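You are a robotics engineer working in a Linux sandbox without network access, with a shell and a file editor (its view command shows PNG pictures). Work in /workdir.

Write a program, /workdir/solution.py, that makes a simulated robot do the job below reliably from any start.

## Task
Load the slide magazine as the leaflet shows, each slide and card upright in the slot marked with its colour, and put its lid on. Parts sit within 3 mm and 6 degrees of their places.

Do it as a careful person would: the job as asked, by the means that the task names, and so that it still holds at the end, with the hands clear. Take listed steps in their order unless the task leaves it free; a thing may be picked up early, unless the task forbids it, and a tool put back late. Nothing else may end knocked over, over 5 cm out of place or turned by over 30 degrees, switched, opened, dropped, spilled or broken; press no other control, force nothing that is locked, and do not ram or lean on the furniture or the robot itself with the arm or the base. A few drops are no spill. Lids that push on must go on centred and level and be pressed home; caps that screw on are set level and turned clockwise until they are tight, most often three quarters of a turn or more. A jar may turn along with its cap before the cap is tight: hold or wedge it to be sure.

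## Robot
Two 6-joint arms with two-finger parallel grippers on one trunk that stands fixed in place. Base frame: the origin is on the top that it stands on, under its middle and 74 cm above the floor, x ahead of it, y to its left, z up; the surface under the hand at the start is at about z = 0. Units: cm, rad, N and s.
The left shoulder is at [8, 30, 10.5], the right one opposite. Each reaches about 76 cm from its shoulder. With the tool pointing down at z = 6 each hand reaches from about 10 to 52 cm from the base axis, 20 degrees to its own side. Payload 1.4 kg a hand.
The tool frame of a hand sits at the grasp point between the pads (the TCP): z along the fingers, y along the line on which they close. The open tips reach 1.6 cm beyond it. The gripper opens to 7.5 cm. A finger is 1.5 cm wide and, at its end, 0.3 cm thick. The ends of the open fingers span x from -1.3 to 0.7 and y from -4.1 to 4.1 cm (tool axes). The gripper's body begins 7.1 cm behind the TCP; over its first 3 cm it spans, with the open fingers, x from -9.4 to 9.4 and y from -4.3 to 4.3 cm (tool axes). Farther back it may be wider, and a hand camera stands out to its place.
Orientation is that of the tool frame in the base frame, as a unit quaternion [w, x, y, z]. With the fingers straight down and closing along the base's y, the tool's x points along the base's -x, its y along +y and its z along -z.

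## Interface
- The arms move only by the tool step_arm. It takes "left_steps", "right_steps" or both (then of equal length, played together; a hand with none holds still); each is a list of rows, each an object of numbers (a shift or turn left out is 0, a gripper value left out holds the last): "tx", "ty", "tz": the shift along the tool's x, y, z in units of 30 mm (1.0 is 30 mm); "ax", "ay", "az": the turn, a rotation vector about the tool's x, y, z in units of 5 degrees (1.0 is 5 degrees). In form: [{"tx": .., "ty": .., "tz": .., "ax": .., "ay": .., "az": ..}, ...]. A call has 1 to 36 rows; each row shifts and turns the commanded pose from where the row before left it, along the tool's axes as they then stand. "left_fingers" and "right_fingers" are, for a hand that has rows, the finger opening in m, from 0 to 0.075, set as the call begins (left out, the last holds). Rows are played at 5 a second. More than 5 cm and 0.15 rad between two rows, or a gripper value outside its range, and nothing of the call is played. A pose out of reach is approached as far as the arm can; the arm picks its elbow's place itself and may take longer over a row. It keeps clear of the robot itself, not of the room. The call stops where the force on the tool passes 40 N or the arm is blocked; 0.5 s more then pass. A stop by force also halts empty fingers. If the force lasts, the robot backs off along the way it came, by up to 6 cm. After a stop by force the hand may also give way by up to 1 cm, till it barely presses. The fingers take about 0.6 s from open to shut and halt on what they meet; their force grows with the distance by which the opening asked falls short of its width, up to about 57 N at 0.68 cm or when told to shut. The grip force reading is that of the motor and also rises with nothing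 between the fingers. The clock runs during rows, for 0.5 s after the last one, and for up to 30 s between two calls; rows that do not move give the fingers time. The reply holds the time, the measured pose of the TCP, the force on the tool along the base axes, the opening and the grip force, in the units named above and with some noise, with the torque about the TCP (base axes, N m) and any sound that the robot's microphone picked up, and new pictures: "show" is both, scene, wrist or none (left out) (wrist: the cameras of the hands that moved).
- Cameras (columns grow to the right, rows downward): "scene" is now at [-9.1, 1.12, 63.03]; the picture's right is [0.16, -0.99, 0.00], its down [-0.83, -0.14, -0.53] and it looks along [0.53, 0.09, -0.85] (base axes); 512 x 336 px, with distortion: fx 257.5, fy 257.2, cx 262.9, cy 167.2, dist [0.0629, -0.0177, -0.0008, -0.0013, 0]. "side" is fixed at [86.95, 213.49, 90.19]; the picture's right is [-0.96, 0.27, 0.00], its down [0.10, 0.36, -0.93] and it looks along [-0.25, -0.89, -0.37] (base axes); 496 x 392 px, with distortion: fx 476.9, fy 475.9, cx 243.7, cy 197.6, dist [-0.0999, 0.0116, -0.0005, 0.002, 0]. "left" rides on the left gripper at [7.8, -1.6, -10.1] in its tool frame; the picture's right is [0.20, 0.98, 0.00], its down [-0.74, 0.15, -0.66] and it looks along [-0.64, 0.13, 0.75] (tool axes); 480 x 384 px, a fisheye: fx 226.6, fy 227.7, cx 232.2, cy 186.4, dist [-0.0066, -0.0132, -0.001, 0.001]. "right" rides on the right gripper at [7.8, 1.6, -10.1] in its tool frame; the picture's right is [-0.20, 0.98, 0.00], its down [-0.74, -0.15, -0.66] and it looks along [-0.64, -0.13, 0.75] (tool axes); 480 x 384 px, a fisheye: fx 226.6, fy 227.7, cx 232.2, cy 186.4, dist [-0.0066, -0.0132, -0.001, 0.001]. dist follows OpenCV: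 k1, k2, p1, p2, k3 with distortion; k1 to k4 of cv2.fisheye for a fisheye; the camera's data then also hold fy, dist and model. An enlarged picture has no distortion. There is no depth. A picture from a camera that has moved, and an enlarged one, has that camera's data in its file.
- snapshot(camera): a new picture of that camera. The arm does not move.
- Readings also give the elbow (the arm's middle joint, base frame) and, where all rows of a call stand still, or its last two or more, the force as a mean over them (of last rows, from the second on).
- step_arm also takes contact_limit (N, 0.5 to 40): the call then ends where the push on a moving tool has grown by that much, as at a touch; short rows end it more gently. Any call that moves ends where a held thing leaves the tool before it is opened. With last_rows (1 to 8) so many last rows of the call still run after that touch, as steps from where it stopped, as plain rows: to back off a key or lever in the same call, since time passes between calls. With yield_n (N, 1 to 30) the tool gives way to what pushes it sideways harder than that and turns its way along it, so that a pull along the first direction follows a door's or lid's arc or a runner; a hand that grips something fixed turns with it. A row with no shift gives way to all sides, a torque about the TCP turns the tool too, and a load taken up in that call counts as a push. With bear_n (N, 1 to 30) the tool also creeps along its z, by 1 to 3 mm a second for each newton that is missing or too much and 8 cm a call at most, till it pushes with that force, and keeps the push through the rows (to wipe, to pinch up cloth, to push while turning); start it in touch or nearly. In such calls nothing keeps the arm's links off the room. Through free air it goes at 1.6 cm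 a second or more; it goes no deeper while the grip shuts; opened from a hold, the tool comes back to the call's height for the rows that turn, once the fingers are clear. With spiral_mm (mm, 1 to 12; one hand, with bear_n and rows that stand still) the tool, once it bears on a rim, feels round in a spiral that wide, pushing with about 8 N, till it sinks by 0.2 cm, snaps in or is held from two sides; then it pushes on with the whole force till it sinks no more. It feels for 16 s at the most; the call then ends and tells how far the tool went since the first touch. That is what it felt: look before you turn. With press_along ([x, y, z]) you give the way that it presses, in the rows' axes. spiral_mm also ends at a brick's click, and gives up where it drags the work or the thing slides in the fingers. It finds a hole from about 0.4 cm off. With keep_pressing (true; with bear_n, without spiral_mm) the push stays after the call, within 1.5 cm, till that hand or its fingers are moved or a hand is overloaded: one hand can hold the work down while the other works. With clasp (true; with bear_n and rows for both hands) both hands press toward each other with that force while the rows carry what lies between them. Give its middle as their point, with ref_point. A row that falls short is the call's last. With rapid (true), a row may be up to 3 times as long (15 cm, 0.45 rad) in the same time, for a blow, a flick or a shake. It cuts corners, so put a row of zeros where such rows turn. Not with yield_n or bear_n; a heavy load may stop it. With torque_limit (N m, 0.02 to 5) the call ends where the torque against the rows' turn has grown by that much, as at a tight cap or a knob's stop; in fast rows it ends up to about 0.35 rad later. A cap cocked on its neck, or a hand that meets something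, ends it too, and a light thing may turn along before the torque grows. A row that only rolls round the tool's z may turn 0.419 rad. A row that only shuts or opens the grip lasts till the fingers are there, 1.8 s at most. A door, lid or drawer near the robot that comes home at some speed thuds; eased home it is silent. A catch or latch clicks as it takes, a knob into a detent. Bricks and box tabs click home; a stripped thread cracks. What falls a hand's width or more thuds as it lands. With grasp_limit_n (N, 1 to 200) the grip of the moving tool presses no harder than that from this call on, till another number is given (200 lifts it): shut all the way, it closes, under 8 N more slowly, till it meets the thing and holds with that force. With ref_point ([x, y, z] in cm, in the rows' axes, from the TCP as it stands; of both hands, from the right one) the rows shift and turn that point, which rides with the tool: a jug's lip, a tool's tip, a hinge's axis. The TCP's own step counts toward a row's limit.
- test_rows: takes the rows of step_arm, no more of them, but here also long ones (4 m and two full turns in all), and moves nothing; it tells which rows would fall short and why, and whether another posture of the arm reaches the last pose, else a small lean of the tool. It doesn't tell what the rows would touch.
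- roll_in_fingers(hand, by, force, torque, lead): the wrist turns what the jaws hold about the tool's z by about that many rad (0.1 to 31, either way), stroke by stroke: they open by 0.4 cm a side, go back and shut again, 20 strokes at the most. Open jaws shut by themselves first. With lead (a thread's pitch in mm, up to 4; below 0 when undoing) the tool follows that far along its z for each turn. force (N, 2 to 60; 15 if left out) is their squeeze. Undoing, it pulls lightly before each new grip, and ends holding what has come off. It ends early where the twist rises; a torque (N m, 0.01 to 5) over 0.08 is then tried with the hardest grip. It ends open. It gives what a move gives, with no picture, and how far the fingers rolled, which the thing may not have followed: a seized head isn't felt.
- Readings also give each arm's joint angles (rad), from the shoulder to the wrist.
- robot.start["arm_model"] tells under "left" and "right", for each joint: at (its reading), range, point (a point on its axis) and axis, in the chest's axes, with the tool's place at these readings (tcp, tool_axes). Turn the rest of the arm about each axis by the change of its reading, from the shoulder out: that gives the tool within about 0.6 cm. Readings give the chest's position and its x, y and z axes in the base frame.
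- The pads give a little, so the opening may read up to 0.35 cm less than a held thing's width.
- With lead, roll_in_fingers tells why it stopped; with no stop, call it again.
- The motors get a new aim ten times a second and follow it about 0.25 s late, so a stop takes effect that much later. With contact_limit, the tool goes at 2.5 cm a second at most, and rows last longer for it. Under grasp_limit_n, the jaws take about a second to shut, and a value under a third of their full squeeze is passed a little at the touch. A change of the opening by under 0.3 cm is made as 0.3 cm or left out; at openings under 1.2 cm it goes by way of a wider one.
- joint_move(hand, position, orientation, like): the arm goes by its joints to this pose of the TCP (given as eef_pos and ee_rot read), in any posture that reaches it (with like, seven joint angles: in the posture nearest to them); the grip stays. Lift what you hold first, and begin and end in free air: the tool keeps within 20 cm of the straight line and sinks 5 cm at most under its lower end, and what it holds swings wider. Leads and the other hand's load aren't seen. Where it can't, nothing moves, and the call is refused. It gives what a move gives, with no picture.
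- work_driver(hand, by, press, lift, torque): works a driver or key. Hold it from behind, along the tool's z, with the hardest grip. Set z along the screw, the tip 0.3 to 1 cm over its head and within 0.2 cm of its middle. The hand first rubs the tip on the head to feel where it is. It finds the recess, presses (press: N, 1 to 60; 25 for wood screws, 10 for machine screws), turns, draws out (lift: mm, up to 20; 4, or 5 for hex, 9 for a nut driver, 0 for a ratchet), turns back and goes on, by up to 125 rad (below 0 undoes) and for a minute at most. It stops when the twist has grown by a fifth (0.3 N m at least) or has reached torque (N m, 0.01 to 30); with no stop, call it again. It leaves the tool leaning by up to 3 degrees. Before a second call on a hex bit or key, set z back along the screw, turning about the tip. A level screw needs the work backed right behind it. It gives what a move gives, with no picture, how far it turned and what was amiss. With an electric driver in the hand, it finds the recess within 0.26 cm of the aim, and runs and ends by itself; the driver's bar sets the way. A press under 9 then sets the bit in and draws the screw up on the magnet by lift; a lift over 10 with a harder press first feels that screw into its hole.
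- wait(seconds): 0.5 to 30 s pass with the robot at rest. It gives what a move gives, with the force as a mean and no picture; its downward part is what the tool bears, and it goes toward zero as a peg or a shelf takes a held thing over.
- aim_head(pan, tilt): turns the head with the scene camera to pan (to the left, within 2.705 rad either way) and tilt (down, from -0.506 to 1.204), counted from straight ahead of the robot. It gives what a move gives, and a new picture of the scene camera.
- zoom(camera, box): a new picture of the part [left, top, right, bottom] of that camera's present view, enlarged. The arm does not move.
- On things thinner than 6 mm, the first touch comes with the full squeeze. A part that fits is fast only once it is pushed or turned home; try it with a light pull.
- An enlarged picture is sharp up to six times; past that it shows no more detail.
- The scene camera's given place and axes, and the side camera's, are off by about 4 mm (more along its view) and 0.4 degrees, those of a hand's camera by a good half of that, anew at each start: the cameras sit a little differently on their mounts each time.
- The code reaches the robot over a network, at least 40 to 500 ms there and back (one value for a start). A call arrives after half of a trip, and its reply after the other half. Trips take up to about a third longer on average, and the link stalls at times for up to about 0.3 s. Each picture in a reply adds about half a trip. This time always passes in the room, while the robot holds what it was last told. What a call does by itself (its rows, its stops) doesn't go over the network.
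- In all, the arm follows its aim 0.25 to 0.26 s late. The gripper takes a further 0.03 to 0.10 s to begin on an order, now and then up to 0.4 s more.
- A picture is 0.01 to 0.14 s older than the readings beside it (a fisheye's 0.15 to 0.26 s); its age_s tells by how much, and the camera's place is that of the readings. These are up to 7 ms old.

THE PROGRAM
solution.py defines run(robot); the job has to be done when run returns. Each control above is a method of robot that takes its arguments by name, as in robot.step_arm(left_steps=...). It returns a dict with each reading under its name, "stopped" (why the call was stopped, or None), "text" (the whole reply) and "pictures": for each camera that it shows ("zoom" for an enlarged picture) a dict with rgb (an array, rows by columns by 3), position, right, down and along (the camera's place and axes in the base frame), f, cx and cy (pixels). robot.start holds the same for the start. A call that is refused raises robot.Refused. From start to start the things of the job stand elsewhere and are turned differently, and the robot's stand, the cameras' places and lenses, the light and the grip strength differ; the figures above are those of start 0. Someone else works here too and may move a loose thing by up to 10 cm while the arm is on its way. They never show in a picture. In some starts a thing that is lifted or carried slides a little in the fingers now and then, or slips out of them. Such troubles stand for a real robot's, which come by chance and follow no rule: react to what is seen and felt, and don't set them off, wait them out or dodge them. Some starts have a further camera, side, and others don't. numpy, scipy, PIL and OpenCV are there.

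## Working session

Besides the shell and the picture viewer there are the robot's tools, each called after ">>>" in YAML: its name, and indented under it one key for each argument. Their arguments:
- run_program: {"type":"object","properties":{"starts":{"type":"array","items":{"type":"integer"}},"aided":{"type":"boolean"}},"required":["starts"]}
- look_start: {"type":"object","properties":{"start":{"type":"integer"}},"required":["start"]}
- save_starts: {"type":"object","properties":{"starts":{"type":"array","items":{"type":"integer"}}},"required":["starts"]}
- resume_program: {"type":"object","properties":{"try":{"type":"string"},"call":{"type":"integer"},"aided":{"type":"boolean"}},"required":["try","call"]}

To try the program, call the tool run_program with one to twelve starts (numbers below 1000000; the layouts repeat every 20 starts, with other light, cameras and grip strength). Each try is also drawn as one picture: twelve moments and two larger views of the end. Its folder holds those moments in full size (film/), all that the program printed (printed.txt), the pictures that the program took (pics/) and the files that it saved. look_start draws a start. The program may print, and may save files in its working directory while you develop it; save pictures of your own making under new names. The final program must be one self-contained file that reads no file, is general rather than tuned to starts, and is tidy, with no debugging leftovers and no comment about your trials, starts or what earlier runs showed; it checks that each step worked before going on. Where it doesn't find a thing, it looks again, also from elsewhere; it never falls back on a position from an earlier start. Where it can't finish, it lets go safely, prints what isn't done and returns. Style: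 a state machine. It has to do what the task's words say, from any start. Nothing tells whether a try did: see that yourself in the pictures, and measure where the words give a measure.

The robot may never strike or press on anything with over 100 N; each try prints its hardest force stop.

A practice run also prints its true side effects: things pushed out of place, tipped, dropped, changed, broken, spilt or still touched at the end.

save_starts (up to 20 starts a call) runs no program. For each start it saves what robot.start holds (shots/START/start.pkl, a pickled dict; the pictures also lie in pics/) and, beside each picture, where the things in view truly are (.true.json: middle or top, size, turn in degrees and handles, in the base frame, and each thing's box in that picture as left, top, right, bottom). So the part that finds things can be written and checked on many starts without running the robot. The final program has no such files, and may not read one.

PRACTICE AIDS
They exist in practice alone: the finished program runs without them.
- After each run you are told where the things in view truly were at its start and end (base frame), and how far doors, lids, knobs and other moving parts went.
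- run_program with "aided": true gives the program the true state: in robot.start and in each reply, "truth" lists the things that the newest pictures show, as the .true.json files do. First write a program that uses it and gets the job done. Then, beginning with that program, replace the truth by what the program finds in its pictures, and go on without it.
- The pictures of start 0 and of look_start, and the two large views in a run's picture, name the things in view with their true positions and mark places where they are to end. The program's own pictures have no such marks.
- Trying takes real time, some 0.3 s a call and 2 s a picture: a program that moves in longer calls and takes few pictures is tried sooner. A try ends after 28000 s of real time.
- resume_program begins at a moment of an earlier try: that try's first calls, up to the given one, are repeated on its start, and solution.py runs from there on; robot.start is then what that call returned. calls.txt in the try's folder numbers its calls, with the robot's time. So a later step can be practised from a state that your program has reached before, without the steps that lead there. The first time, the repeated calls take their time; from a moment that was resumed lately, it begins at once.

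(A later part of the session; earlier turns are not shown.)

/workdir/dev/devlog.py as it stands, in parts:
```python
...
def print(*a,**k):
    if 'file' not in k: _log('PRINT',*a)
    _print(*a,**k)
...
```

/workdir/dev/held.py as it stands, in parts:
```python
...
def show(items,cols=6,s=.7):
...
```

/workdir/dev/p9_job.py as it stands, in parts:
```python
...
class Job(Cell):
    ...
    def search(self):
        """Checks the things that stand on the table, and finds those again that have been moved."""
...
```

```bash
cd /workdir/runs; show(){ awk -F'[][ ]' -v a=$2 -v b=$3 '$2>=a && $2<=b' 033_start$1/log.txt | grep -v -E "route|lead|rack  |magazine|creep" | sed 's/  */ /g; s/ sd=.*x2/ x2/; s/ lag .*\] \[/ [/' | cut -c1-150; }; show 104 60 135
```

```text
[60 104s] #23 brown s=0.58 c=0.84 n=35 d=[-0.02 0. 0.03 -0.98 0.16 -1.1 ] x2=0
[60 104s] FOUND brown True [ 20.3 -10. 1.5] up [-0.43 -0.77 -0.47] n [-0.24 -0.41 0.88] None truth ([20.6, -10.5, 0.6], -37.0, 100)
[60 104s] CHOOSE right brown op=0.93
[60 104s] APPROACH right brown op=0.93 grip=[ -0. 1.68 1.64 80.18 -80.18 61.52] cost=3.20 q=[ 0.88 -0.67 2.83 0.24 1.46 -0.14] off=[-37.15 1.35 2.97 2
[62 121s] #24 brown s=0.43 c=0.67 n=30 d=[-0.05 0.06 0.23 -0.66 -0.23 -0.21] x2=0
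[62 121s] #25 W brown s=0.59 c=0.73 n=30 d=[ 0.17 -0.08 0.33 -3.19 -7.28 2.78] x2=3
[63 123s] PRINT Trouble: the right arm is held up
[63 123s] RECOVER right brown op=6.37 off=[-37.03 1.3 2.78 23.78 52.59 -11.93]
[66 131s] SEARCH right brown op=6.37 off=[-37.03 1.3 2.78 23.78 52.59 -11.93]
[70 131s] #32 lid s=0.70 c=0.98 n=138 d=[-0.02 0. -0.04 0.01 -0.02 -0.07] x2=1
[70 131s] #33 W lid s=0.69 c=0.98 n=138 d=[-0.04 -0.02 -0.03 -0. -0. -0.12] x2=0
[70 131s] RETRIEVE right brown op=6.37 off=[-37.07 1.33 2.73 23.84 52.79 -11.89]
[77 144s] #34 brown s=0.86 c=0.85 n=34 d=[ 0.01 -0.02 -0.01 0.95 0.19 0.07] x2=0
[77 144s] FOUND brown True [ 20.6 -10.3 0.8] up [-0.6 -0.78 -0.15] n [-0.08 -0.13 0.99] None truth ([20.6, -10.5, 0.6], -37.0, 100)
[77 144s] CHOOSE right brown op=6.37 off=[-36.83 0.6 2.68 7.89 53.17 -4.74]
[77 144s] APPROACH right brown op=6.37 grip=[ -0. 1.7 2.03 90.73 -90.73 52.38] cost=3.28 q=[ 0.93 -0.61 2.78 0.3 1.57 0.01] off=[-33.6 0.6 -0.98 8.21 
[79 160s] #35 brown s=0.88 c=0.74 n=25 d=[-0.2 0.12 -0.31 1.34 0.23 -0.13] x2=2
[79 160s] #36 W brown s=0.88 c=0.74 n=25 d=[-0.2 0.1 -0.34 1.25 0.27 -0.03] x2=1
[80 162s] PRINT Trouble: the right arm is held up
[80 162s] RECOVER right brown op=6.37 off=[-33.67 0.65 -0.92 9.09 41.85 -4.25]
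[83 170s] SEARCH right brown op=6.37 off=[-33.67 0.65 -0.92 9.09 41.85 -4.25]
[87 170s] #43 lid s=0.72 c=0.98 n=138 d=[ 0.01 0.02 -0. 0.04 0.06 0.01] x2=0
[87 170s] #44 W lid s=0.73 c=0.98 n=138 d=[ 0.02 0.04 -0.01 0.06 0.07 0.03] x2=0
[87 170s] RETRIEVE right brown op=6.37 off=[-33.68 0.65 -0.92 9.09 41.85 -4.27]
[94 182s] #45 brown s=0.67 c=0.82 n=35 d=[ 0. -0.04 -0. -1.15 0.44 -0.56] x2=0
[94 182s] FOUND brown True [ 20.4 -10.3 1.2] up [-0.56 -0.76 -0.34] n [-0.21 -0.27 0.94] None truth ([20.6, -10.5, 0.6], -37.0, 100)
[94 182s] CHOOSE right brown op=6.37 off=[-33.7 1.01 -0.78 19.06 42.47 -6.93]
[94 182s] APPROACH right brown op=6.37 grip=[ 0. 1.59 1.08 65.59 -65.59 71.57] cost=3.48 q=[ 0.95 -0.16 2.39 0.65 1.59 0.01] off=[-28.14 1.01 -24.04 1
[96 205s] #46 brown s=0.53 c=0.75 n=29 d=[ 0.06 0.12 0.01 0.97 -0.21 -0.23] x2=1
[96 205s] #47 W brown s=0.60 c=0.73 n=29 d=[ 0.07 -0.18 0.03 -0.55 -1.45 0.66] x2=0
[98 208s] #48 brown s=0.39 c=0.66 n=29 d=[0.03 0.04 0.03 0.03 0.08 0.06] x2=0
[98 208s] #49 W brown s=0.48 c=0.67 n=29 d=[ 0.17 -0.06 -0.01 0.47 -1.56 0.67] x2=0
[98 208s] GRASP right brown op=6.37 off=[-27.95 1.07 -24.07 21.21 7.49 -1.09]
[99 210s] dip 0.40 [ 2.13 36.25 -7.19 -152.47 -33.28 -80. ] -> [ 1.93 36.02 -7.21 -152.47 -33.28 -80. ] [ 0 17 1 -1 1 1] [-0.7, 0.2, 0.2]
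[102 215s] #50 brown s=0.36 c=0.65 n=28 d=[ 0.02 -0.02 0.03 -0.04 -0.01 0.02] x2=0
[102 215s] #51 W brown s=0.60 c=0.80 n=29 d=[ 0.01 -0.49 0.08 -11.51 -0.11 -0.09] x2=6
[102 215s] CARRY right brown op=4.93 off=[-27.9 8.38 -24.05 9.48 9.06 -0.26]
[104 220s] #52 brown s=0.68 c=0.76 n=28 d=[ 0. -0.01 -0.02 0.08 -0.15 -0.03] x2=0
[104 220s] #53 W brown s=0.67 c=0.76 n=27 d=[ 0. -0.02 -0.03 0.23 -0.13 -0.04] x2=0
[104 220s] SET_DOWN right brown op=4.93 off=[-0.44 7.99 -0.26 0.29 0.26 -0.8 ]
[106 226s] nudge [ 0.15 -0.21 0.5 -0.31 -0.14 -0.04] -> [-0.04 0.06 -0.06 0.78 0.92 0.05] [ 2 23 2 1 -3 0] [-1.1, 0.3, 0.9]
[107 229s] nudge [-0.04 0.06 0.5 0.78 0.92 0.05] -> [ 0.01 -0.01 0.06 1.03 1.2 0.2 ] [ -1 18 2 -13 0 -3] [0.0, 0.6, 1.9]
[108 232s] nudge [ 0.01 -0.01 0.5 1.03 1.2 0.2 ] -> [ 0.04 0.01 0.25 0.11 0.15 -0.26] [ 1 -20 30 -36 -1 9] [2.3, -2.2, 4.8]
[109 234s] nudge [ 0.04 0.01 0.44 0.11 0.15 -0.26] -> [ 0.03 -0. 0.38 0.18 0.27 -0.18] [-1 3 -1 0 0 -2] [-2.6, 2.0, 7.0]
[110 236s] nudge [ 0.03 -0. 0.38 0.18 0.27 -0.18] -> [ 0.04 0.01 0.38 0.13 0.26 -0.12] [ 1 -1 1 -1 1 0] [-1.1, 1.7, 7.3]
[111 236s] #54 brown s=0.76 c=0.76 n=28 d=[ 0. -0.01 -0.01 -0.02 -0.12 -0.03] x2=0
[111 236s] #55 W brown s=0.77 c=0.76 n=28 d=[ 0.01 -0.03 -0.02 0.01 -0.12 -0.04] x2=0
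[113 240s] CHOOSE right brown op=5.63 off=[ 0.03 0. -0.04 0. -0.13 -0. ]
[113 240s] APPROACH right brown op=5.63 grip=[ -0. 1.64 2.05 87.26 87.26 -55.59] cost=1.78 q=[-1.29 0.23 2.18 0.95 1.19 1.03]
[116 249s] #56 brown s=0.08 c=0.56 n=23 d=[-0.06 0. -0.01 0.03 -0.02 -0.08] x2=0
[116 249s] #57 W brown s=0.24 c=0.68 n=26 d=[ 1.01 -0. 1.24 -0.05 0.06 0.12] x2=2
[116 249s] PRINT Trouble: the brown slide isn't where it was
[116 249s] RECOVER right brown op=6.43
[119 260s] SEARCH right brown op=6.43
[123 260s] #64 lid s=0.72 c=0.98 n=138 d=[ 0.01 0.01 -0.01 0.04 0.06 0. ] x2=0
[123 260s] #65 W lid s=0.72 c=0.98 n=138 d=[ 0.01 0.02 -0.01 0.05 0.06 0.01] x2=0
[123 260s] RETRIEVE right brown op=6.43
```

```bash
cd /workdir/runs; cat > /workdir/dev/show.sh <<'E'
#!/bin/bash
# show.sh run start from to [exclude]
awk -F'[][ ]' -v a=$3 -v b=$4 '$2>=a && $2<=b' /workdir/runs/$(printf %03d $1)_start$2/log.txt | grep -v -E "route|creep${5:+|$5}" | sed 's/  */ /g; s/ sd=.*x2/ x2/; s/ lag .*\] \[/ [/; s/\[ /[/g' | cut -c1-${W:-140}
E
chmod +x /workdir/dev/show.sh; S=/workdir/dev/show.sh; $S 33 104 234 320 "lead|rack  |nudge| W |lid  " | head -70; echo; $S 33 113 269 340 "lead|rack  |nudge| W |lid  " | head -50
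```

```text
[234 482s] #103 grey s=0.83 c=0.78 n=30 d=[0.02 -0.09 -0.01 -0.57 0.04 2.36] x2=0
[234 482s] FOUND grey True [18.9 -0.6 3.3] up [-0.72 -0.66 -0.21] n [-0.09 -0.21 0.97] None truth ([19.2, -0.8, 2.8], -46.0, 103)
[234 482s] CHOOSE left grey op=7.49 off=[-0.18 3.13 23.19 12.93 -23.68 -2.51]
[234 482s] APPROACH right grey op=6.37 grip=[0.2 1.65 0. 89.75 -7.85 -7.85] cost=3.18 q=[1.19 0.01 2.13 0.7 1.42 -1.14] off=[8.73 3.13 50.76
[236 508s] #104 grey s=0.87 c=0.75 n=25 d=[0.08 -0.42 -0.18 1.04 0.28 2.12] x2=4
[238 511s] #106 grey s=0.82 c=0.71 n=23 d=[-0.03 -0.04 0.01 0.05 0.04 0.5 ] x2=1
[238 511s] GRASP right grey op=6.37 off=[8.55 2.7 50.86 3.56 133.35 -16.5 ]
[240 514s] dip 0.25 [26.19 35.34 1.5 122.28 31.91 113.71] -> [26.15 35.25 1.39 122.28 31.91 113.71] [0 5 1 0 0 0] [0.4, -0.7, 2.0]
[243 519s] #108 grey s=0.57 c=0.82 n=30 d=[0.07 0. -0. 0.06 0.17 0.05] x2=1
[243 519s] CARRY right grey op=4.96 off=[8.63 8.34 50.45 3.43 134.28 -14.67]
[245 526s] #110 grey s=0.64 c=0.68 n=30 d=[0.01 -0. -0. 0.04 0.1 0.02] x2=0
[245 526s] SET_DOWN right grey op=4.96 off=[0.04 8.12 0.04 0.15 0.55 0.04]
[247 530s] dip 0.60 [0.1 -0.06 1.3 0.15 -0.5 -0.35] -> [-0.02 0.04 0.79 -0.46 -0.52 0.31] [0 16 1 -2 0 0] [0.7, 1.0, 1.6]
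[248 532s] dip 0.60 [-0.02 0.04 0.79 -0.46 -0.52 0.31] -> [-0.16 0.22 0.16 -1.33 -0.49 1.2 ] [1 21 0 0 0 0] [-0.9, 1.6, 1.3]
[249 533s] dip 0.56 [-0.16 0.22 0.16 -1.33 -0.49 1.2 ] -> [-0.21 0.27 -0.08 -1.64 -0.48 1.53] [0 8 0 0 0 0] [-1.4, 2.2, 4.5]
[250 534s] dip 0.32 [-0.21 0.27 -0.08 -1.64 -0.48 1.53] -> [-0.21 0.27 -0.1 -1.63 -0.49 1.51] [0 0 1 -1 0 0] [-0.7, 1.6, 7.1]
[251 534s] #112 grey s=0.68 c=0.65 n=30 d=[0.01 0. -0. 0.02 0.05 -0.05] x2=0
[253 539s] CHOOSE right grey op=5.66 off=[0.21 -0. 0.26 0. -0.43 -0. ]
[253 539s] APPROACH right grey op=5.66 grip=[-0. 1.64 2.27 97.52 -97.52 45.48] cost=1.61 q=[-0.51 -0.11 2.44 0.44 2.18 0.96]
[255 543s] #114 grey s=0.89 c=0.79 n=27 d=[-0.06 0.03 -0.08 0.03 0.1 0.01] x2=1
[257 546s] #116 grey s=0.74 c=0.71 n=25 d=[-0.02 -0.02 -0.03 -0.01 0.2 0.05] x2=0
[257 546s] GRASP right grey op=6.34
[259 550s] dip 0.33 [9.3 -56.88 -41.6 -130.48 61.1 65.85] -> [9.11 -57.13 -41.21 -130.48 61.1 65.85] [0 8 0 -1 1 -4] [-1.4, 2.4, 4.3]
[262 555s] #118 grey s=0.83 c=0.71 n=24 d=[-0.01 -0.05 0.03 0.35 -0.04 -0.17] x2=1
[262 555s] CARRY right grey op=4.93 off=[-12.29 27.26 4. 87.17 27.94 29.71]
[264 562s] #120 grey s=0.74 c=0.85 n=24 d=[-0.01 0. 0. 0.01 -0.04 -0.05] x2=0
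[265 562s] #122 magazine s=0.77 c=0.90 n=126 d=[-0.04 -0.07 -0.04 -0.1 0.01 -0.31] x2=1
[265 562s] ALIGN right grey op=4.93 off=[-0.1 1.39 6.39 0.32 -0.63 -0.35]
[267 567s] #124 grey s=0.78 c=0.89 n=24 d=[-0.01 0. 0. -0.01 -0.03 -0.03] x2=0
[268 567s] #126 magazine s=0.73 c=0.68 n=79 d=[-0.04 0.01 0.02 0.02 0.01 0. ] x2=0
[270 572s] INSERT right grey op=4.93 off=[-0.12 -0.03 2.41 -0.43 0.77 0.34]
[271 574s] dip 0.67 [0.16 0.05 2.41 -0.43 0.77 0.34] -> [-0.08 -0.01 1.84 -0.11 -0.95 0.27] [-1 27 2 0 -4 2] [-0.9, 0.5, 0.8]
[276 583s] #128 grey s=0.55 c=0.84 n=20 d=[-0.01 -0.03 0.01 0.09 -0.03 -0.01] x2=1
[277 583s] #130 magazine s=0.69 c=0.73 n=65 d=[-0.02 -0.06 -0.01 -0.02 0. 0.01] x2=0
[278 587s] ALIGN right grey op=4.93 off=[0.16 -1.16 3.44 -19.48 -0.85 1.57]
[280 591s] #132 grey s=0.76 c=0.86 n=21 d=[0. 0.01 0.01 -0. 0. -0.07] x2=0
[281 591s] #134 magazine s=0.69 c=0.55 n=131 d=[0.02 0.07 -0.02 0.11 -0.08 0.14] x2=1
[281 591s] INSERT right grey op=4.93 off=[-0.12 0. 2.44 -0.53 0.88 -0.07]
[282 595s] dip 0.71 [0.16 0.02 2.44 -0.53 0.88 -0.07] -> [-0.06 -0.16 1.69 0.3 -0.67 -0.1 ] [-2 28 3 1 0 -2] [-1.6, -0.2, 0.5]
[287 604s] #136 grey s=0.73 c=0.87 n=17 d=[0. -0.02 -0. 0.02 0. -0.03] x2=0
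[288 604s] #138 magazine s=0.68 c=0.69 n=99 d=[0.01 -0.07 -0.03 -0.03 0.02 0.05] x2=1
[289 608s] ALIGN right grey op=4.93 off=[0.12 -0.37 3.5 -0.33 -1.28 1.57]
[291 610s] #140 grey s=0.80 c=0.87 n=22 d=[0. -0.03 0.01 -0.1 -0.01 -0.07] x2=1
[292 610s] #142 magazine s=0.68 c=0.56 n=135 d=[-0. 0.06 -0.03 0.08 -0.06 -0. ] x2=1
[292 610s] INSERT right grey op=4.93 off=[-0.1 -0.01 2.38 -0.52 0.54 -0.07]
[293 614s] dip 0.65 [0.12 0.04 2.38 -0.52 0.54 -0.07] -> [-0.13 -0.13 1.61 0.4 -1.15 -0.07] [-1 31 1 3 1 -1] [-0.4, -0.6, 1.3]
[295 617s] #144 grey s=0.49 c=0.89 n=17 d=[0. -0.02 0. 0.07 -0. -0.03] x2=1
[296 617s] #146 magazine s=0.69 c=0.70 n=104 d=[-0.01 -0.03 -0. 0.03 0. 0.11] x2=0
[296 617s] RELEASE right grey op=4.93 off=[-0. -0.11 1.04 0.12 -1.13 1.07]
[298 622s] INSPECT right grey op=5.63 off=[0. 0. 0. 0. 0. 0.]
[300 624s] #148 magazine s=0.71 c=0.88 n=178 d=[-0.03 -0. 0.01 -0.09 -0.06 0.01] x2=0
[301 624s] #150 grey s=0.38 c=0.75 n=18 d=[-0.05 -0.01 0. 0.12 -0.17 0.03] x2=1
[303 628s] #152 magazine s=0.74 c=0.91 n=191 d=[-0.19 0.01 -0. -0.17 0.11 -0. ] x2=4
[304 628s] #154 grey s=0.21 c=0.83 n=19 d=[0.03 0. 0. -0. 0.09 0.02] x2=0
[306 633s] #156 magazine s=0.72 c=0.95 n=123 d=[0.17 0.02 -0. -0.04 -0.11 -0.18] x2=2
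[307 633s] #158 grey s=0.25 c=0.48 n=16 d=[-0.06 -0. 0. 0.12 -0.25 -0.04] x2=1
[307 633s] PRINT Trouble: the grey slide isn't in its seat
[307 633s] RECOVER right grey op=5.63 off=[0. 0. 0. 0. 0. 0.]
[309 643s] SEARCH right grey op=5.63 off=[0. 0. 0. 0. 0. 0.]
[310 643s] #160 magazine s=0.82 c=0.97 n=181 d=[0.03 0.05 0.02 -0.05 -0.14 0.25] x2=1
[313 643s] RETRIEVE right grey op=5.63 off=[0. 0. 0. 0. 0. 0.]
[320 654s] #168 grey s=0.83 c=0.92 n=36 d=[-0.08 -0.09 0.01 -0.47 0.28 0.28] x2=0
[320 654s] FOUND grey True [33. -22.5 4.1] up [0.6 0.8 0.04] n [-0.02 -0.03 1. ] None truth ([33.3, -22.7, 3.9], 143.0, 87)
[320 654s] CHOOSE right grey op=5.63
[320 654s] APPROACH right grey op=5.63 grip=[0. 1.7 0.83 54.34 54.34 -77.6 ] cost=3.05 q=[0.23 -0.06 2.15 0.75 1.32 -0.67] off=[-10.54 3.91 

[269 511s] #127 pink s=0.89 c=0.90 n=35 d=[0.01 -0.04 0.02 -0.25 -0.06 0.15] x2=0
[269 511s] FOUND pink True [23.4 -2.8 0.2] up [0.82 -0.57 -0. ] n [0.01 0.01 1. ] None truth ([23.7, -2.5, 0.2], -123.0, 90)
[269 511s] CHOOSE right pink op=1.0
[269 511s] APPROACH right pink op=1.0 grip=[-0. 1.65 1.92 83.74 83.74 -58.63] cost=3.37 q=[0.66 0.41 1.86 1. 1.24 1.24]
[271 520s] #128 pink s=0.56 c=0.82 n=27 d=[-1.04 0.34 -0.4 1.07 0.23 -1.56] x2=28
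[273 523s] #130 pink s=0.96 c=0.88 n=23 d=[-0. -0. 0.06 0.31 0.11 0.02] x2=0
[273 523s] GRASP right pink op=6.43
[275 526s] dip 0.30 [8.66 -23.06 21.44 -25.04 -57.31 115. ] -> [8.67 -23.06 21.43 -25.04 -57.31 115. ] [0 1 0 -1 -1 0] [-1.6, -1.5, 3.7]
[278 531s] #132 pink s=0.88 c=0.80 n=21 d=[0.01 0.13 -0.06 0.21 0.01 0.01] x2=2
[278 531s] CARRY right pink op=4.92 off=[-9. -6.86 3.94 52.22 -91.66 -92.05]
[280 538s] #134 pink s=0.83 c=0.60 n=20 d=[-0. -0. -0.01 0.13 0.03 0.01] x2=0
[281 538s] #136 magazine s=0.34 c=0.66 n=87 d=[0.04 0.17 -0.45 0.38 -0.38 0.35] x2=7
[281 538s] PRINT Trouble: the magazine isn't where it was
[281 538s] RECOVER right pink op=4.92 off=[-0.2 -1.39 6.74 0.22 0.64 -0.65]
[283 545s] SEARCH right pink op=4.92 off=[-24.56 18.89 38.99 -5.26 5.03 -86.73]
[284 545s] #138 magazine s=0.83 c=0.94 n=221 d=[0.03 0. 0.01 -0.05 0.11 0.15] x2=1
[287 545s] CHOOSE right pink op=4.92 off=[-24.52 18.94 38.99 -5.26 5.03 -86.86]
[287 545s] CARRY right pink op=4.92 off=[-24.52 18.94 38.99 -5.26 5.03 -86.86]
[289 560s] #146 pink s=0.85 c=0.59 n=20 d=[-0. -0. -0. 0.12 0. -0. ] x2=0
[290 560s] #148 magazine s=0.32 c=0.55 n=87 d=[0.13 0.14 -0.42 0.4 -0.54 0.28] x2=6
[290 560s] PRINT Trouble: the magazine isn't where it was
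[290 560s] RECOVER right pink op=4.92 off=[-0.22 -1.44 6.79 -0.15 0.52 -0.41]
[292 566s] SEARCH right pink op=4.92 off=[-24.33 18.97 38.87 -5.06 4.72 -86.81]
[293 566s] #150 magazine s=0.83 c=0.94 n=221 d=[0. 0. 0.01 -0.05 0.09 0.03] x2=0
[296 566s] CHOOSE right pink op=4.92 off=[-24.32 18.99 38.87 -5.06 4.71 -86.84]
[296 566s] CARRY right pink op=4.92 off=[-24.32 18.99 38.87 -5.06 4.71 -86.84]
[298 581s] #158 pink s=0.86 c=0.60 n=20 d=[-0. -0. -0. 0.11 -0.01 -0.01] x2=0
[299 581s] #160 magazine s=0.32 c=0.61 n=87 d=[0.13 0.12 -0.49 0.4 -0.48 0.49] x2=8
[299 581s] PRINT Trouble: the magazine isn't where it was
[299 581s] RECOVER right pink op=4.92 off=[-0.2 -1.24 6.67 0.18 0.39 -0.77]
[302 590s] SEARCH right pink op=4.92 off=[-24.32 18.97 38.83 -4.76 4.62 -86.59]
[303 590s] #162 magazine s=0.83 c=0.94 n=221 d=[0. -0. 0.01 -0.05 0.09 0.01] x2=0
[306 590s] CHOOSE right pink op=4.92 off=[-24.32 18.97 38.83 -4.76 4.62 -86.6 ]
[306 590s] CARRY right pink op=4.92 off=[-24.32 18.97 38.83 -4.76 4.62 -86.6 ]
[308 604s] #170 pink s=0.87 c=0.59 n=20 d=[-0. -0. -0. 0.08 0.01 -0.01] x2=0
[309 604s] #172 magazine s=0.32 c=0.53 n=86 d=[0.16 0.14 -0.44 0.45 -0.55 0.34] x2=7
[309 604s] PRINT Trouble: the magazine isn't where it was
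[309 604s] RECOVER right pink op=4.92 off=[-0.22 -1.43 6.63 -0.24 0.16 -0.47]
[312 612s] SEARCH right pink op=4.92 off=[-24.18 18.86 38.86 -5.18 4.7 -86.53]
[313 612s] #174 magazine s=0.83 c=0.94 n=221 d=[0. -0. 0. -0.05 0.09 0.01] x2=0
[316 612s] CHOOSE right pink op=4.92 off=[-24.18 18.86 38.86 -5.18 4.7 -86.53]
[316 612s] CARRY right pink op=4.92 off=[-24.18 18.86 38.86 -5.18 4.7 -86.53]
[318 627s] #182 pink s=0.86 c=0.60 n=20 d=[-0. -0. -0. 0.07 0.02 -0.01] x2=0
[319 627s] #184 magazine s=0.34 c=0.74 n=87 d=[0.1 0.12 -0.5 0.41 -0.46 0.53] x2=9
[319 627s] PRINT Trouble: the magazine isn't where it was
[319 627s] RECOVER right pink op=4.92 off=[-0.07 -1.28 6.61 0.29 0.29 -0.57]
[322 636s] SEARCH right pink op=4.92 off=[-24.17 18.88 38.83 -4.96 4.58 -86.66]
[323 636s] #186 magazine s=0.83 c=0.94 n=221 d=[-0. -0. 0. -0.05 0.09 -0. ] x2=0
[326 636s] CHOOSE right pink op=4.92 off=[-24.17 18.88 38.83 -4.95 4.58 -86.65]
[326 636s] CARRY right pink op=4.92 off=[-24.17 18.88 38.83 -4.95 4.58 -86.65]
```

```bash
cd /workdir/dev; cat p2_kin.py
```

```text
# ---------------------------------------------------------------- the arms' geometry

JOINTS = [0, 1, 3, 4, 5, 6]
TIP = 1.6


def about(axis, angle):
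    """A stack of rotations about one coordinate axis."""
    R = np.zeros(np.shape(angle) + (3, 3))
    i, j = (axis + 1) % 3, (axis + 2) % 3
    R[..., axis, axis] = 1
    R[..., i, i] = R[..., j, j] = np.cos(angle)
    R[..., j, i] = np.sin(angle)
    R[..., i, j] = -R[..., j, i]
    return R


class Chain:
    """Closed-form kinematics of one arm, and the balls that stand for its bulk."""

    def __init__(self, start, hand):
        model = start["arm_model"][hand]
        chest = np.array(start["chest position"], float)
        q, points = np.array(model["at"])[JOINTS], np.array(model["point"])[JOINTS] + chest
        self.limits = np.array(model["range"])[JOINTS]
        self.side = float(np.sign(model["axis"][0][2]))
        self.foot = np.array([points[0, 0], points[0, 1], 0.0])
        shoulder, elbow, wrist, bend = (points[1:5] - self.foot) @ about(2, self.side * q[0])
        self.shoulder = shoulder * [1, 0, 1]
        self.upper, self.fore = np.linalg.norm(elbow - shoulder), np.linalg.norm(wrist - elbow)
        self.kink = np.arctan2(*(wrist - elbow)[::2]) - q[1] - q[2]
        self.neck = (bend - wrist) @ about(1, q[1:4].sum())[:, 2]
        self.tool = np.zeros(3)
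        T = self.forward(q)
        self.tool = (np.array(model["tcp"]) + chest - T[:3, 3]) @ T[:3, :3]
        camera = Picture(start["pictures"][hand]).T
        self.camera = inv(self.forward(q)) @ camera

    def frames(self, q):
        """Positions and axes of the upper arm, forearm, wrist and tool."""
        q = np.asarray(q, float)
        swing = about(2, self.side * q[..., 0])
        p1, R1 = self.foot + swing @ self.shoulder, swing @ about(1, q[..., 1])
        p2, R2 = p1 + self.upper * R1[..., 2], R1 @ about(1, q[..., 2] + self.kink)
        p3, R3 = p2 + self.fore * R2[..., 2], R2 @ about(1, q[..., 3] - self.kink)
        R4 = R3 @ about(0, self.side * (q[..., 4] - np.pi / 2)) @ about(2, self.side * q[..., 5])
        return (p1, R1), (p2, R2), (p3, R3), (p3 + self.neck * R3[..., 2] + R4 @ self.tool, R4)

    def forward(self, q):
        p, R = self.frames(q)[3]
        T = np.zeros(p.shape[:-1] + (4, 4))
        T[..., :3, :3], T[..., :3, 3], T[..., 3, 3] = R, p, 1
        return T

    def jacobian(self, q):
        """Shift and turn of the TCP along the base axes, for each joint."""
        (p1, R1), (p2, _), (p3, R3), (p, R) = self.frames(q)
        bend = p3 + self.neck * R3[:, 2]
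        axes = np.array([self.side * UP, R1[:, 1], R1[:, 1], R1[:, 1], self.side * R3[:, 0], self.side * R[:, 2]])
        return np.vstack([np.cross(axes, p - np.array([self.foot, p1, p2, p3, bend, bend])).T, axes.T])

    def inverse(self, T):
        """Joint angles for these poses, and the room (rad) to the nearest limit; below 0 is out of reach."""
        R = T[..., :3, :3]
        bend = T[..., :3, 3] - R @ self.tool - self.foot
        yaw = np.arctan2(bend[..., 1], bend[..., 0])
        local = about(2, -yaw) @ R
        pitch = np.arctan2(local[..., 0, 2], local[..., 2, 2]) % (2 * np.pi)
        lean = -np.arcsin(np.clip(local[..., 1, 2], -1, 1))
        rest = about(0, -lean) @ about(1, -pitch) @ local
        out = np.hypot(bend[..., 0], bend[..., 1]) - self.neck * np.sin(pitch) - self.shoulder[0]
        up = bend[..., 2] - self.neck * np.cos(pitch) - self.shoulder[2]
        cos = (out ** 2 + up ** 2 - self.upper ** 2 - self.fore ** 2) / (2 * self.upper * self.fore)
        fold = np.arccos(np.clip(cos, -1, 1))
        lift = np.arctan2(out, up) - np.arctan2(self.fore * np.sin(fold), self.upper + self.fore * np.cos(fold))
        q = np.stack([self.side * yaw, lift, fold - self.kink, pitch - lift - fold + self.kink,
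                      np.pi / 2 + self.side * lean, self.side * np.arctan2(rest[..., 1, 0], rest[..., 0, 0])], -1)
        return q, np.where(cos > 1, -0.3 - (cos - 1), self.room(q))

    def room(self, q):
        room = np.minimum(q - self.limits[:, 0], self.limits[:, 1] - q).min(-1)
        out = (self.shoulder[0] + self.upper * np.sin(q[..., 1]) + self.fore * np.sin(q[..., 1] + q[..., 2] + self.kink)
               + self.neck * np.sin(q[..., 1:4].sum(-1)))
        return np.minimum(np.minimum(room, q[..., 2] + self.kink - 0.3), (out - 6) / 25)

    def hand_balls(self, opening):
        """Balls (x, y, z, radius) that fill the hand, in the tool frame."""
        balls = [(-4.45, 0, z, 3.1) for z in (-16.5, -14, -11.5)]
        balls += [(x, y, -8.7, 1.8) for x in (-7.6, -4.3, -0.8) for y in (-2.8, 0, 2.8)]
        lens = self.camera[:3, 3]
        balls += [(*lens, 2.2), (*(lens + [-3.5, 0, -0.8]), 1.0), (*(lens + [-6, 0, -1.3]), 1.0)]
        for z, back, radius in ((1.2, -0.3, 0.4), (0.3, -0.9, 0.45), (-0.8, -1.6, 0.55), (-2.2, -2.6, 0.75),
                                (-4.0, -4.2, 1.0), (-6.2, -8.2, 1.15)):
            for x in np.linspace(back, 0.1, 2 + int(-back / 2)):
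                balls += [(x, s * (opening / 2 + radius - 0.2), z, radius) for s in (-1, 1)]
        return np.array(balls)

    def balls(self, q, hand):
        """Centres and radii of the whole arm's balls; those of the links come first."""
        links = ([(0, 0, z, 4.2) for z in (4, 9, 14, 19)] + [(0, 0, self.upper, 5.0)],
                 [(-4.5, 0, 4, 4.8), (-3.5, 0, 9, 4.0), (-2.3, 0, 14.5, 3.8), (-1, 0, 20, 3.8)],
                 [(0, 0, 0, 4.6), (-3.5, 0, 4, 3.4), (-3.5, 0, self.neck, 3.6), (0, 0, self.neck, 3.6)], hand)
        centres = [p[..., None, :] + np.asarray(b)[:, :3] @ np.swapaxes(R, -1, -2)
                   for (p, R), b in zip(self.frames(q), links)]
        return np.concatenate(centres, -2), np.concatenate([np.asarray(b)[:, 3] for b in links])
```

```bash
cd /workdir/dev; cp -r /workdir/dev /tmp/dev_bak7; sed -n 90,140p devlog.py; cat p0_head.py; cat mall.sh; cat mock.py; S=./show.sh; $S 33 100 2193 2240 "lead|rack  |magazine|nudge" | head -40
```

```text
        return f(self,*a,**kw)
    setattr(Job,name,g)
_HOOKS={};_RESUME=None
for _s in STATES if 'STATES' in globals() else 'survey identify choose tune approach grasp carry align insert release recover retrieve inspect search press finish tap tilt set_down give_up'.split():
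    if hasattr(Job,_s): _state(_s)
def run(robot):
    r=_D['robot']=_Rec(robot);t=time.process_time()
    try:
        if _RESUME:
            job=_U(open(_RESUME,'rb')).load();_D['n']=int(_RESUME.split('/')[-1][:-4]);Job.start=lambda self:self.choose
        else: job=Job(r)
        _D['job']=job;job.run()
    except Exception: _log(_tb.format_exc());print(_tb.format_exc()[-600:])
    _log('TRUTH',_D['truth'])
    _log('END cpu',time.process_time()-t)
_sbc=sort_by_colour
def sort_by_colour(m):
    r=_sbc(m);_log('    colours',r[0].tolist(),round(r[1],2),[len(x) for x in m]);return r
_route=Cell.route
def _r(self,arm,goal,opening):
    t=time.process_time();p=_route(self,arm,goal,opening);t=time.process_time()-t
    _log(f'    route {t:.1f}s len {np.linalg.norm(np.diff(p,axis=0),axis=1).sum():.2f}/{np.linalg.norm(p[0]-p[-1]):.2f} floor {self.clearance(arm,p,floor=CRUISE,opening=opening)[[0,-1]].round(1)} {self.clearance(arm,p,floor=CRUISE,opening=opening).min():.1f} things {self.clearance(arm,p,self.things,opening=opening).min():.1f}')
    return p
Cell.route=_r
"""Loads the slide magazine in the leaflet's order and puts its lid on.

Models of the things are fitted to the pictures, and one filter learns their poses together with the errors of the
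arms and the cameras. The state machine is the class Job at the end. Units are cm, rad and N.
"""
from functools import cached_property

import cv2
import numpy as np
from scipy.optimize import linear_sum_assignment
from scipy.spatial.transform import Rotation
#!/bin/bash
# mock over layouts; one line each
cd /workdir/dev
one(){ MOCKDIR=/tmp/mock$1 python3 mock.py $1 > /tmp/mock$1.out 2>&1; echo "$1: $(grep -c SET_DOWN /tmp/mock$1/log.txt) stops; $(grep APPROACH /tmp/mock$1/log.txt | python3 -c "
import sys,re
o=[]
for l in sys.stdin:
    w=l.split();g=[float(x) for x in re.search(r'grip=\[(.*?)\]',l)[1].split()];c=float(re.search(r'cost=(\S+)',l)[1])
    e=w[4]!='lid' and abs(g[3])>60 and abs(g[4])>60
    o.append(w[3][0]+('E' if e else '')+(f'({w[4][:3]} {c:.1f})' if c>2.5 else ''))
print(' '.join(o))") $(tail -3 /tmp/mock$1.out | tr '\n' ' ' | cut -c1-200)"; }
export -f one
printf '%s\n' "$@" | xargs -P2 -I{} bash -c 'one {}'
import sys,os
from lib import *
import reach
from mock0 import Mock
def prepare(n,G):
    """perfect perception"""
    racks,sl,mag,lid=reach.layout(n)
    def see(self,viewer,picture,thing,least,doubt=None): return True
    G['Cell'].see=see
    G['Arm'].find_fingers=lambda s:None
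    def survey(c):
        S=np.eye(6)*1e-6;B=c.belief;g=lambda k:G[k]
        for a in c.arms: c.park(a)
        P=c.overview=c.head.wide;sh=g('leaflet_shape')()
        ms=[Fitter(P,sh,inv(P.T)@T).find(spread_of([1.5,1.5,.4],[.4,.4,6]),1,1000) for T in sweep(P,P.T,sh,lambda x:np.ones(len(x)),3,0)]
        c.leaflet=g('Thing')(B,'leaflet',sh,levelled(P.T@max(ms,key=lambda m:m.score+m.colour).T),S)
        c.magazine=g('Thing')(B,'magazine',g('magazine_shape')(),mag,S);c.lid=g('Lid')(B,'lid',g('lid_shape')(),lid,S)
        R={k:g('Thing')(B,'rack',g('rack_shape')(),T,S) for k,T in racks.items()}
        s=[g('Slide')(B,k,inv(racks[reach.SEAT[m][0]])@sl[m],S,R[reach.SEAT[m][0]]) for k,m in enumerate(reach.RORDER)]
        c.things=[c.magazine,c.lid,*R.values(),*s];c.parts=s+[c.lid];return c.choose
    G['Job'].survey=survey
    G['Arm'].push=lambda *a:None
    if os.environ.get('FALL'):
        R=np.random.default_rng(n)
        def seek_lost(j,p):
            g=G['Ground'](p.lost,[b for t in j.things if t is not p for b in t.boxes()])
            d=np.c_[np.zeros((2000,2)),np.full(2000,R.uniform(0,7)),R.normal(size=(2000,2))*.4];d[0,3:]=0
            j.leads(j.head,p,10)
            P=g.rest(p.face.body,p.stances[0],d);p.put(P[P[:,2,3].argmin()],np.eye(6)*1e-6);return True
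        G['Cell'].seek_lost=seek_lost
if __name__=='__main__':
    n=int(sys.argv[1]);G={'__name__':'sol'};exec(compile(open('../solution.py').read(),'solution.py','exec'),G);prepare(n,G)
    D=os.environ.get('MOCKDIR','/tmp/mock');os.makedirs(D,exist_ok=True);os.chdir(D);open('log.txt','w')
    class M(Mock):
        def step_arm(s,**k):
            for h in s.C:
                if h+'_fingers' in k: s.o[h]=k[h+'_fingers']*100 or (G['_D']['job'].plan.grip.width-.07)*('grasp_limit_n' in k)
            return super().step_arm(**k)
    G['run'](M(n))
[2193 4231s] #1576 lid s=0.86 c=0.95 n=117 d=[-0.07 -0. -0.08 -0.08 0.08 0.05] x2=0
[2193 4231s] FOUND lid True [30.6 -10.9 3.6] up [-0. 0.01 1. ] n [-0.32 -0.95 0.01] None truth ([30.0, -10.1, 3.6], 162.0, 0)
[2193 4231s] CHOOSE left lid op=3.98
[2193 4231s] APPROACH left lid op=3.98 grip=[-0. -0.85 7.58 -107.28 107.28 33.83] cost=0.56 q=[0.9 0.55 1.37 0.86 1.07 -0.9 ]
[2195 4243s] #1577 lid s=0.83 c=0.96 n=101 d=[0.14 -0.38 0.01 0.22 -0.08 0.02] x2=8
[2195 4243s] #1578 W lid s=0.83 c=0.95 n=101 d=[0.14 -0.4 0.05 0.26 -0.04 -0.09] x2=1
[2197 4247s] #1579 lid s=0.71 c=0.93 n=83 d=[0.03 -0.1 0.09 0.05 -0.01 -0.01] x2=3
[2197 4247s] #1580 W lid s=0.72 c=0.93 n=83 d=[0.04 -0.11 0.1 0.07 -0.03 -0.02] x2=2
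[2197 4247s] GRASP left lid op=3.98
[2200 4255s] STOPPED step_arm stopped in row 10 (left hand): the held thing left the tool; the commanded pose is now the measured one
[2200 4255s] PRINT Trouble: the left arm was stopped: stopped in row 10 (left hand): the held thing left the tool; the commanded pose is now
[2200 4255s] RECOVER left lid op=0.0 off=[25.2 13.89 6. 1.09 -0.3 -64.82]
[2203 4263s] SEARCH left lid op=1.8
[2206 4263s] RETRIEVE left lid op=1.8
[2213 4271s] #1587 lid s=0.82 c=0.96 n=117 d=[-0.07 0.03 -0.09 0.32 0.02 -0.22] x2=0
[2213 4271s] FOUND lid True [33.2 -9.4 3.5] up [-0.01 0.01 1. ] n [-0.13 -0.99 0.01] None truth ([32.4, -8.7, 3.6], 173.0, 0)
[2213 4271s] CHOOSE left lid op=1.8
[2213 4271s] APPROACH left lid op=1.8 grip=[-0. -1.17 7.44 -97.52 97.52 45.48] cost=0.85 q=[0.78 0.38 1.74 0.39 0.91 -0.71]
[2215 4283s] #1588 lid s=0.77 c=0.96 n=86 d=[0.15 -0.32 -0.08 -0.42 -0.18 -0.05] x2=6
[2215 4283s] #1589 W lid s=0.78 c=0.95 n=86 d=[0.17 -0.35 -0.04 -0.37 -0.22 -0.33] x2=1
[2217 4286s] #1590 lid s=0.47 c=0.94 n=69 d=[0.03 0.11 -0. -0.07 -0.1 0.1 ] x2=1
[2217 4286s] #1591 W lid s=0.55 c=0.91 n=69 d=[0.01 0.05 0.05 -0.17 -0.08 0.16] x2=1
[2217 4286s] GRASP left lid op=4.01
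[2220 4293s] #1592 lid s=0.48 c=0.96 n=65 d=[0.03 -0.06 0.15 -0.77 -0.06 0.28] x2=4
[2220 4293s] #1593 W lid s=0.48 c=0.96 n=66 d=[0.03 -0.07 0.17 -0.68 -0.09 0.25] x2=1
[2220 4293s] CARRY left lid op=1.16 off=[22.51 14.53 4.58 -2.53 -0.82 -53.36]
[2221 4296s] STOPPED step_arm stopped in row 6 (left hand): the held thing left the tool; the commanded pose is now the measured one
[2221 4296s] PRINT Trouble: the left arm was stopped: stopped in row 6 (left hand): the held thing left the tool; the commanded pose is now 
[2221 4296s] RECOVER left lid op=0.0 off=[13.91 12.11 12.82 8.41 1.03 -38.26]
[2224 4303s] SEARCH left lid op=1.8
[2227 4303s] RETRIEVE left lid op=1.8
[2234 4311s] #1600 lid s=0.80 c=0.97 n=113 d=[-0.04 0.01 -0.06 0.04 -0.03 0. ] x2=0
[2234 4311s] FOUND lid True [34.3 -5.4 3.5] up [-0. 0.01 1. ] n [-0.11 -0.99 0.01] None truth ([33.5, -4.8, 3.6], 175.0, 0)
[2234 4311s] CHOOSE left lid op=1.8
[2234 4311s] APPROACH left lid op=1.8 grip=[-0. -0.73 7.6 -110.4 110.4 29.58] cost=1.05 q=[0.8 0.47 1.46 0.85 1.17 -0.8 ]
[2236 4323s] #1601 lid s=0.84 c=0.94 n=103 d=[0.11 -0.23 0.03 0.15 -0.01 0.06] x2=4
[2236 4323s] #1602 W lid s=0.85 c=0.94 n=103 d=[0.11 -0.25 0.05 0.18 0.02 0.03] x2=0
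[2238 4327s] #1603 lid s=0.76 c=0.85 n=85 d=[-0.02 -0.09 0.08 0.23 -0.02 0.13] x2=2
[2238 4327s] #1604 W lid s=0.77 c=0.85 n=85 d=[-0.02 -0.09 0.09 0.23 -0.02 0.16] x2=2
[2238 4327s] GRASP left lid op=4.01
```

```bash
cd /workdir/runs; python3 - <<'E'
import glob,re,numpy as np
from scipy.spatial.transform import Rotation as R
for d in sorted(glob.glob('0[23]*_start*')):
    try: L=open(d+'/log.txt').read().split('\n')
    except: continue
    cur=None
    def out(): 
        if cur and cur['op']: print(d[:3],d[9:].ljust(5),cur['h'],f"tilt {cur['t']:.0f}",cur['op'],'maxturn %.1f maxshift %.2f'%(cur['r'],cur['s']),cur['ev'])
    for l in L:
        if m:=re.search(r'APPROACH (\w+) (\w+) .*grip=\[(.*?)\]',l):
            out();cur=None
            if m[2]=='lid':
                g=np.array(m[3].split(),float);M=R.from_rotvec(np.radians(g[3:])).as_matrix();cur=dict(h=m[1][0],t=np.degrees(np.arcsin(M[2,0])),op=None,r=0,s=0,ev='',st='')
        elif cur:
            if m:=re.search(r'\] ([A-Z_]+) \w+ lid op=(\S+)',l):
                cur['st']=m[1]
                if m[1]=='CARRY' and not cur['op']: cur['op']=m[2]
            if 'left the' in l and 'STOPPED' in l: cur['ev']+=' SLIP '+cur['st'];cur['op']=cur['op'] or '?'
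            if (m:=re.search(r' W lid .* d=\[(.*?)\]',l)) and cur['st'] in('GRASP','CARRY','ALIGN'):
                v=np.array(m[1].split(),float);cur['r']=max(cur['r'],abs(v[3:]).max());cur['s']=max(cur['s'],abs(v[:3]).max())
    out()
E
cd /workdir/runs; grep -c "left the tool" 033_start*/log.txt; grep -B3 "STOPPED.*left the tool" 033_start100/log.txt | grep -E "^\[.*\] [A-Z]" | cut -c1-110
```

```text
020 8     l tilt -40 1.13 maxturn 0.4 maxshift 0.09 
021 17    r tilt -60 1.13 maxturn 0.7 maxshift 0.16 
021 17    r tilt -5 1.12 maxturn 0.8 maxshift 0.23 
021 2     l tilt -20 1.12 maxturn 0.3 maxshift 0.36 
021 4     r tilt -40 1.1 maxturn 0.3 maxshift 0.09 
021 9     r tilt -25 1.12 maxturn 0.7 maxshift 0.16 
022 0     l tilt -70 1.15 maxturn 5.5 maxshift 0.45 
022 1     l tilt -30 1.15 maxturn 0.1 maxshift 0.12 
022 13    r tilt -25 1.13 maxturn 0.7 maxshift 0.13 
022 3     l tilt -30 1.16 maxturn 0.4 maxshift 0.17 
022 9     r tilt -25 1.12 maxturn 0.8 maxshift 0.13 
023 106   l tilt -60 4.94 maxturn 0.6 maxshift 0.28 
023 207   r tilt -50 1.13 maxturn 2.3 maxshift 0.16 
023 25    r tilt -55 4.92 maxturn 1.4 maxshift 0.10 
023 310   l tilt -30 4.91 maxturn 0.6 maxshift 0.33 
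023 411   l tilt -45 1.14 maxturn 0.5 maxshift 0.15 
023 512   l tilt -40 1.12 maxturn 1.4 maxshift 0.36 
023 614   l tilt -45 4.92 maxturn 2.0 maxshift 0.25 
023 715   l tilt -30 1.13 maxturn 0.9 maxshift 0.18 
023 816   l tilt -35 1.13 maxturn 1.0 maxshift 0.19 
023 918   l tilt -35 1.15 maxturn 0.4 maxshift 0.14 
024 1104  r tilt -40 1.16 maxturn 0.5 maxshift 0.38 
024 1208  l tilt -40 ? maxturn 0.3 maxshift 0.08  SLIP GRASP
024 1208  l tilt -40 1.14 maxturn 0.2 maxshift 0.12 
024 1317  r tilt -60 1.1 maxturn 0.1 maxshift 0.11 
024 1317  r tilt -10 1.12 maxturn 0.5 maxshift 0.14 
024 1427  r tilt -50 1.14 maxturn 0.7 maxshift 0.19 
024 1510  l tilt -30 4.91 maxturn 0.7 maxshift 0.32 
024 1615  l tilt -30 1.14 maxturn 1.0 maxshift 0.50 
024 1700  l tilt -35 4.94 maxturn 2.2 maxshift 0.33 
028 1615  l tilt -30 1.14 maxturn 0.9 maxshift 0.27 
029 1615  l tilt -30 1.14 maxturn 0.8 maxshift 0.34 
030 2002  l tilt -15 1.12 maxturn 0.8 maxshift 0.47 
030 2209  r tilt -25 1.13 maxturn 0.7 maxshift 0.15 
030 2310  l tilt -30 4.94 maxturn 1.8 maxshift 0.45 
030 2416  l tilt -35 1.15 maxturn 1.0 maxshift 0.62 
030 2514  l tilt -45 4.93 maxturn 1.8 maxshift 0.16 
030 2706  l tilt -45 4.93 maxturn 1.6 maxshift 0.39 
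030 2811  l tilt -45 1.13 maxturn 7.7 maxshift 0.34 
030 2912  l tilt -40 1.12 maxturn 0.2 maxshift 0.27 
031 2310  l tilt -30 4.92 maxturn 4.7 maxshift 0.33 
032 3113  r tilt -25 1.13 maxturn 0.8 maxshift 0.26 
032 3301  l tilt -30 1.14 maxturn 2.0 maxshift 0.25 
032 3403  l tilt -30 1.13 maxturn 0.7 maxshift 0.07 
032 3504  r tilt -40 1.15 maxturn 0.2 maxshift 0.14 
032 3605  r tilt -55 4.93 maxturn 0.4 maxshift 0.11 
032 3707  r tilt -50 1.12 maxturn 4.0 maxshift 0.26 
032 3808  l tilt -35 1.16 maxturn 0.7 maxshift 0.05 
032 3915  l tilt -30 1.14 maxturn 0.7 maxshift 0.31 
032 4018  l tilt -35 1.14 maxturn 1.2 maxshift 0.33 
032 4117  r tilt -60 1.13 maxturn 0.5 maxshift 0.16 
032 4117  r tilt -5 1.13 maxturn 0.6 maxshift 0.04  SLIP CARRY
033 100   l tilt -35 4.93 maxturn 0.5 maxshift 0.07 
033 100   l tilt -35 ? maxturn 0.0 maxshift 0.00  SLIP GRASP
033 100   l tilt -50 1.16 maxturn 0.7 maxshift 0.17  SLIP CARRY
033 100   l tilt -30 1.16 maxturn 1.7 maxshift 0.22 
033 104   r tilt -40 1.15 maxturn 0.1 maxshift 0.10 
033 104   r tilt -40 1.15 maxturn 0.3 maxshift 0.09 
033 113   r tilt -25 1.13 maxturn 0.5 maxshift 0.14 
033_start100/log.txt:8
033_start104/log.txt:8
033_start113/log.txt:0
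033_start117/log.txt:2
[401 870s] PRINT Trouble: the left arm was stopped: stopped in row 7 (left hand): the arm was blocked (hand on
[401 870s] RECOVER left green op=4.9 off=[ 0.24 -0.14  2.62 -1.55  0.63 -0.14]
[404 879s] STOPPED step_arm stopped in row 15 (left hand): the held thing left the tool; the commanded pose is
[523 1133s] GRASP left orange op=6.36 off=[-13.68   0.29 -31.45   0.88 -56.08   0.93]
[526 1139s] STOPPED step_arm stopped in row 3 (left hand): the held thing left the tool; the commanded pose is
[2197 4247s] GRASP left lid op=3.98
[2200 4255s] STOPPED step_arm stopped in row 10 (left hand): the held thing left the tool; the commanded pose 
[2220 4293s] CARRY left lid op=1.16 off=[ 22.51  14.53   4.58  -2.53  -0.82 -53.36]
[2221 4296s] STOPPED step_arm stopped in row 6 (left hand): the held thing left the tool; the commanded pose i
```

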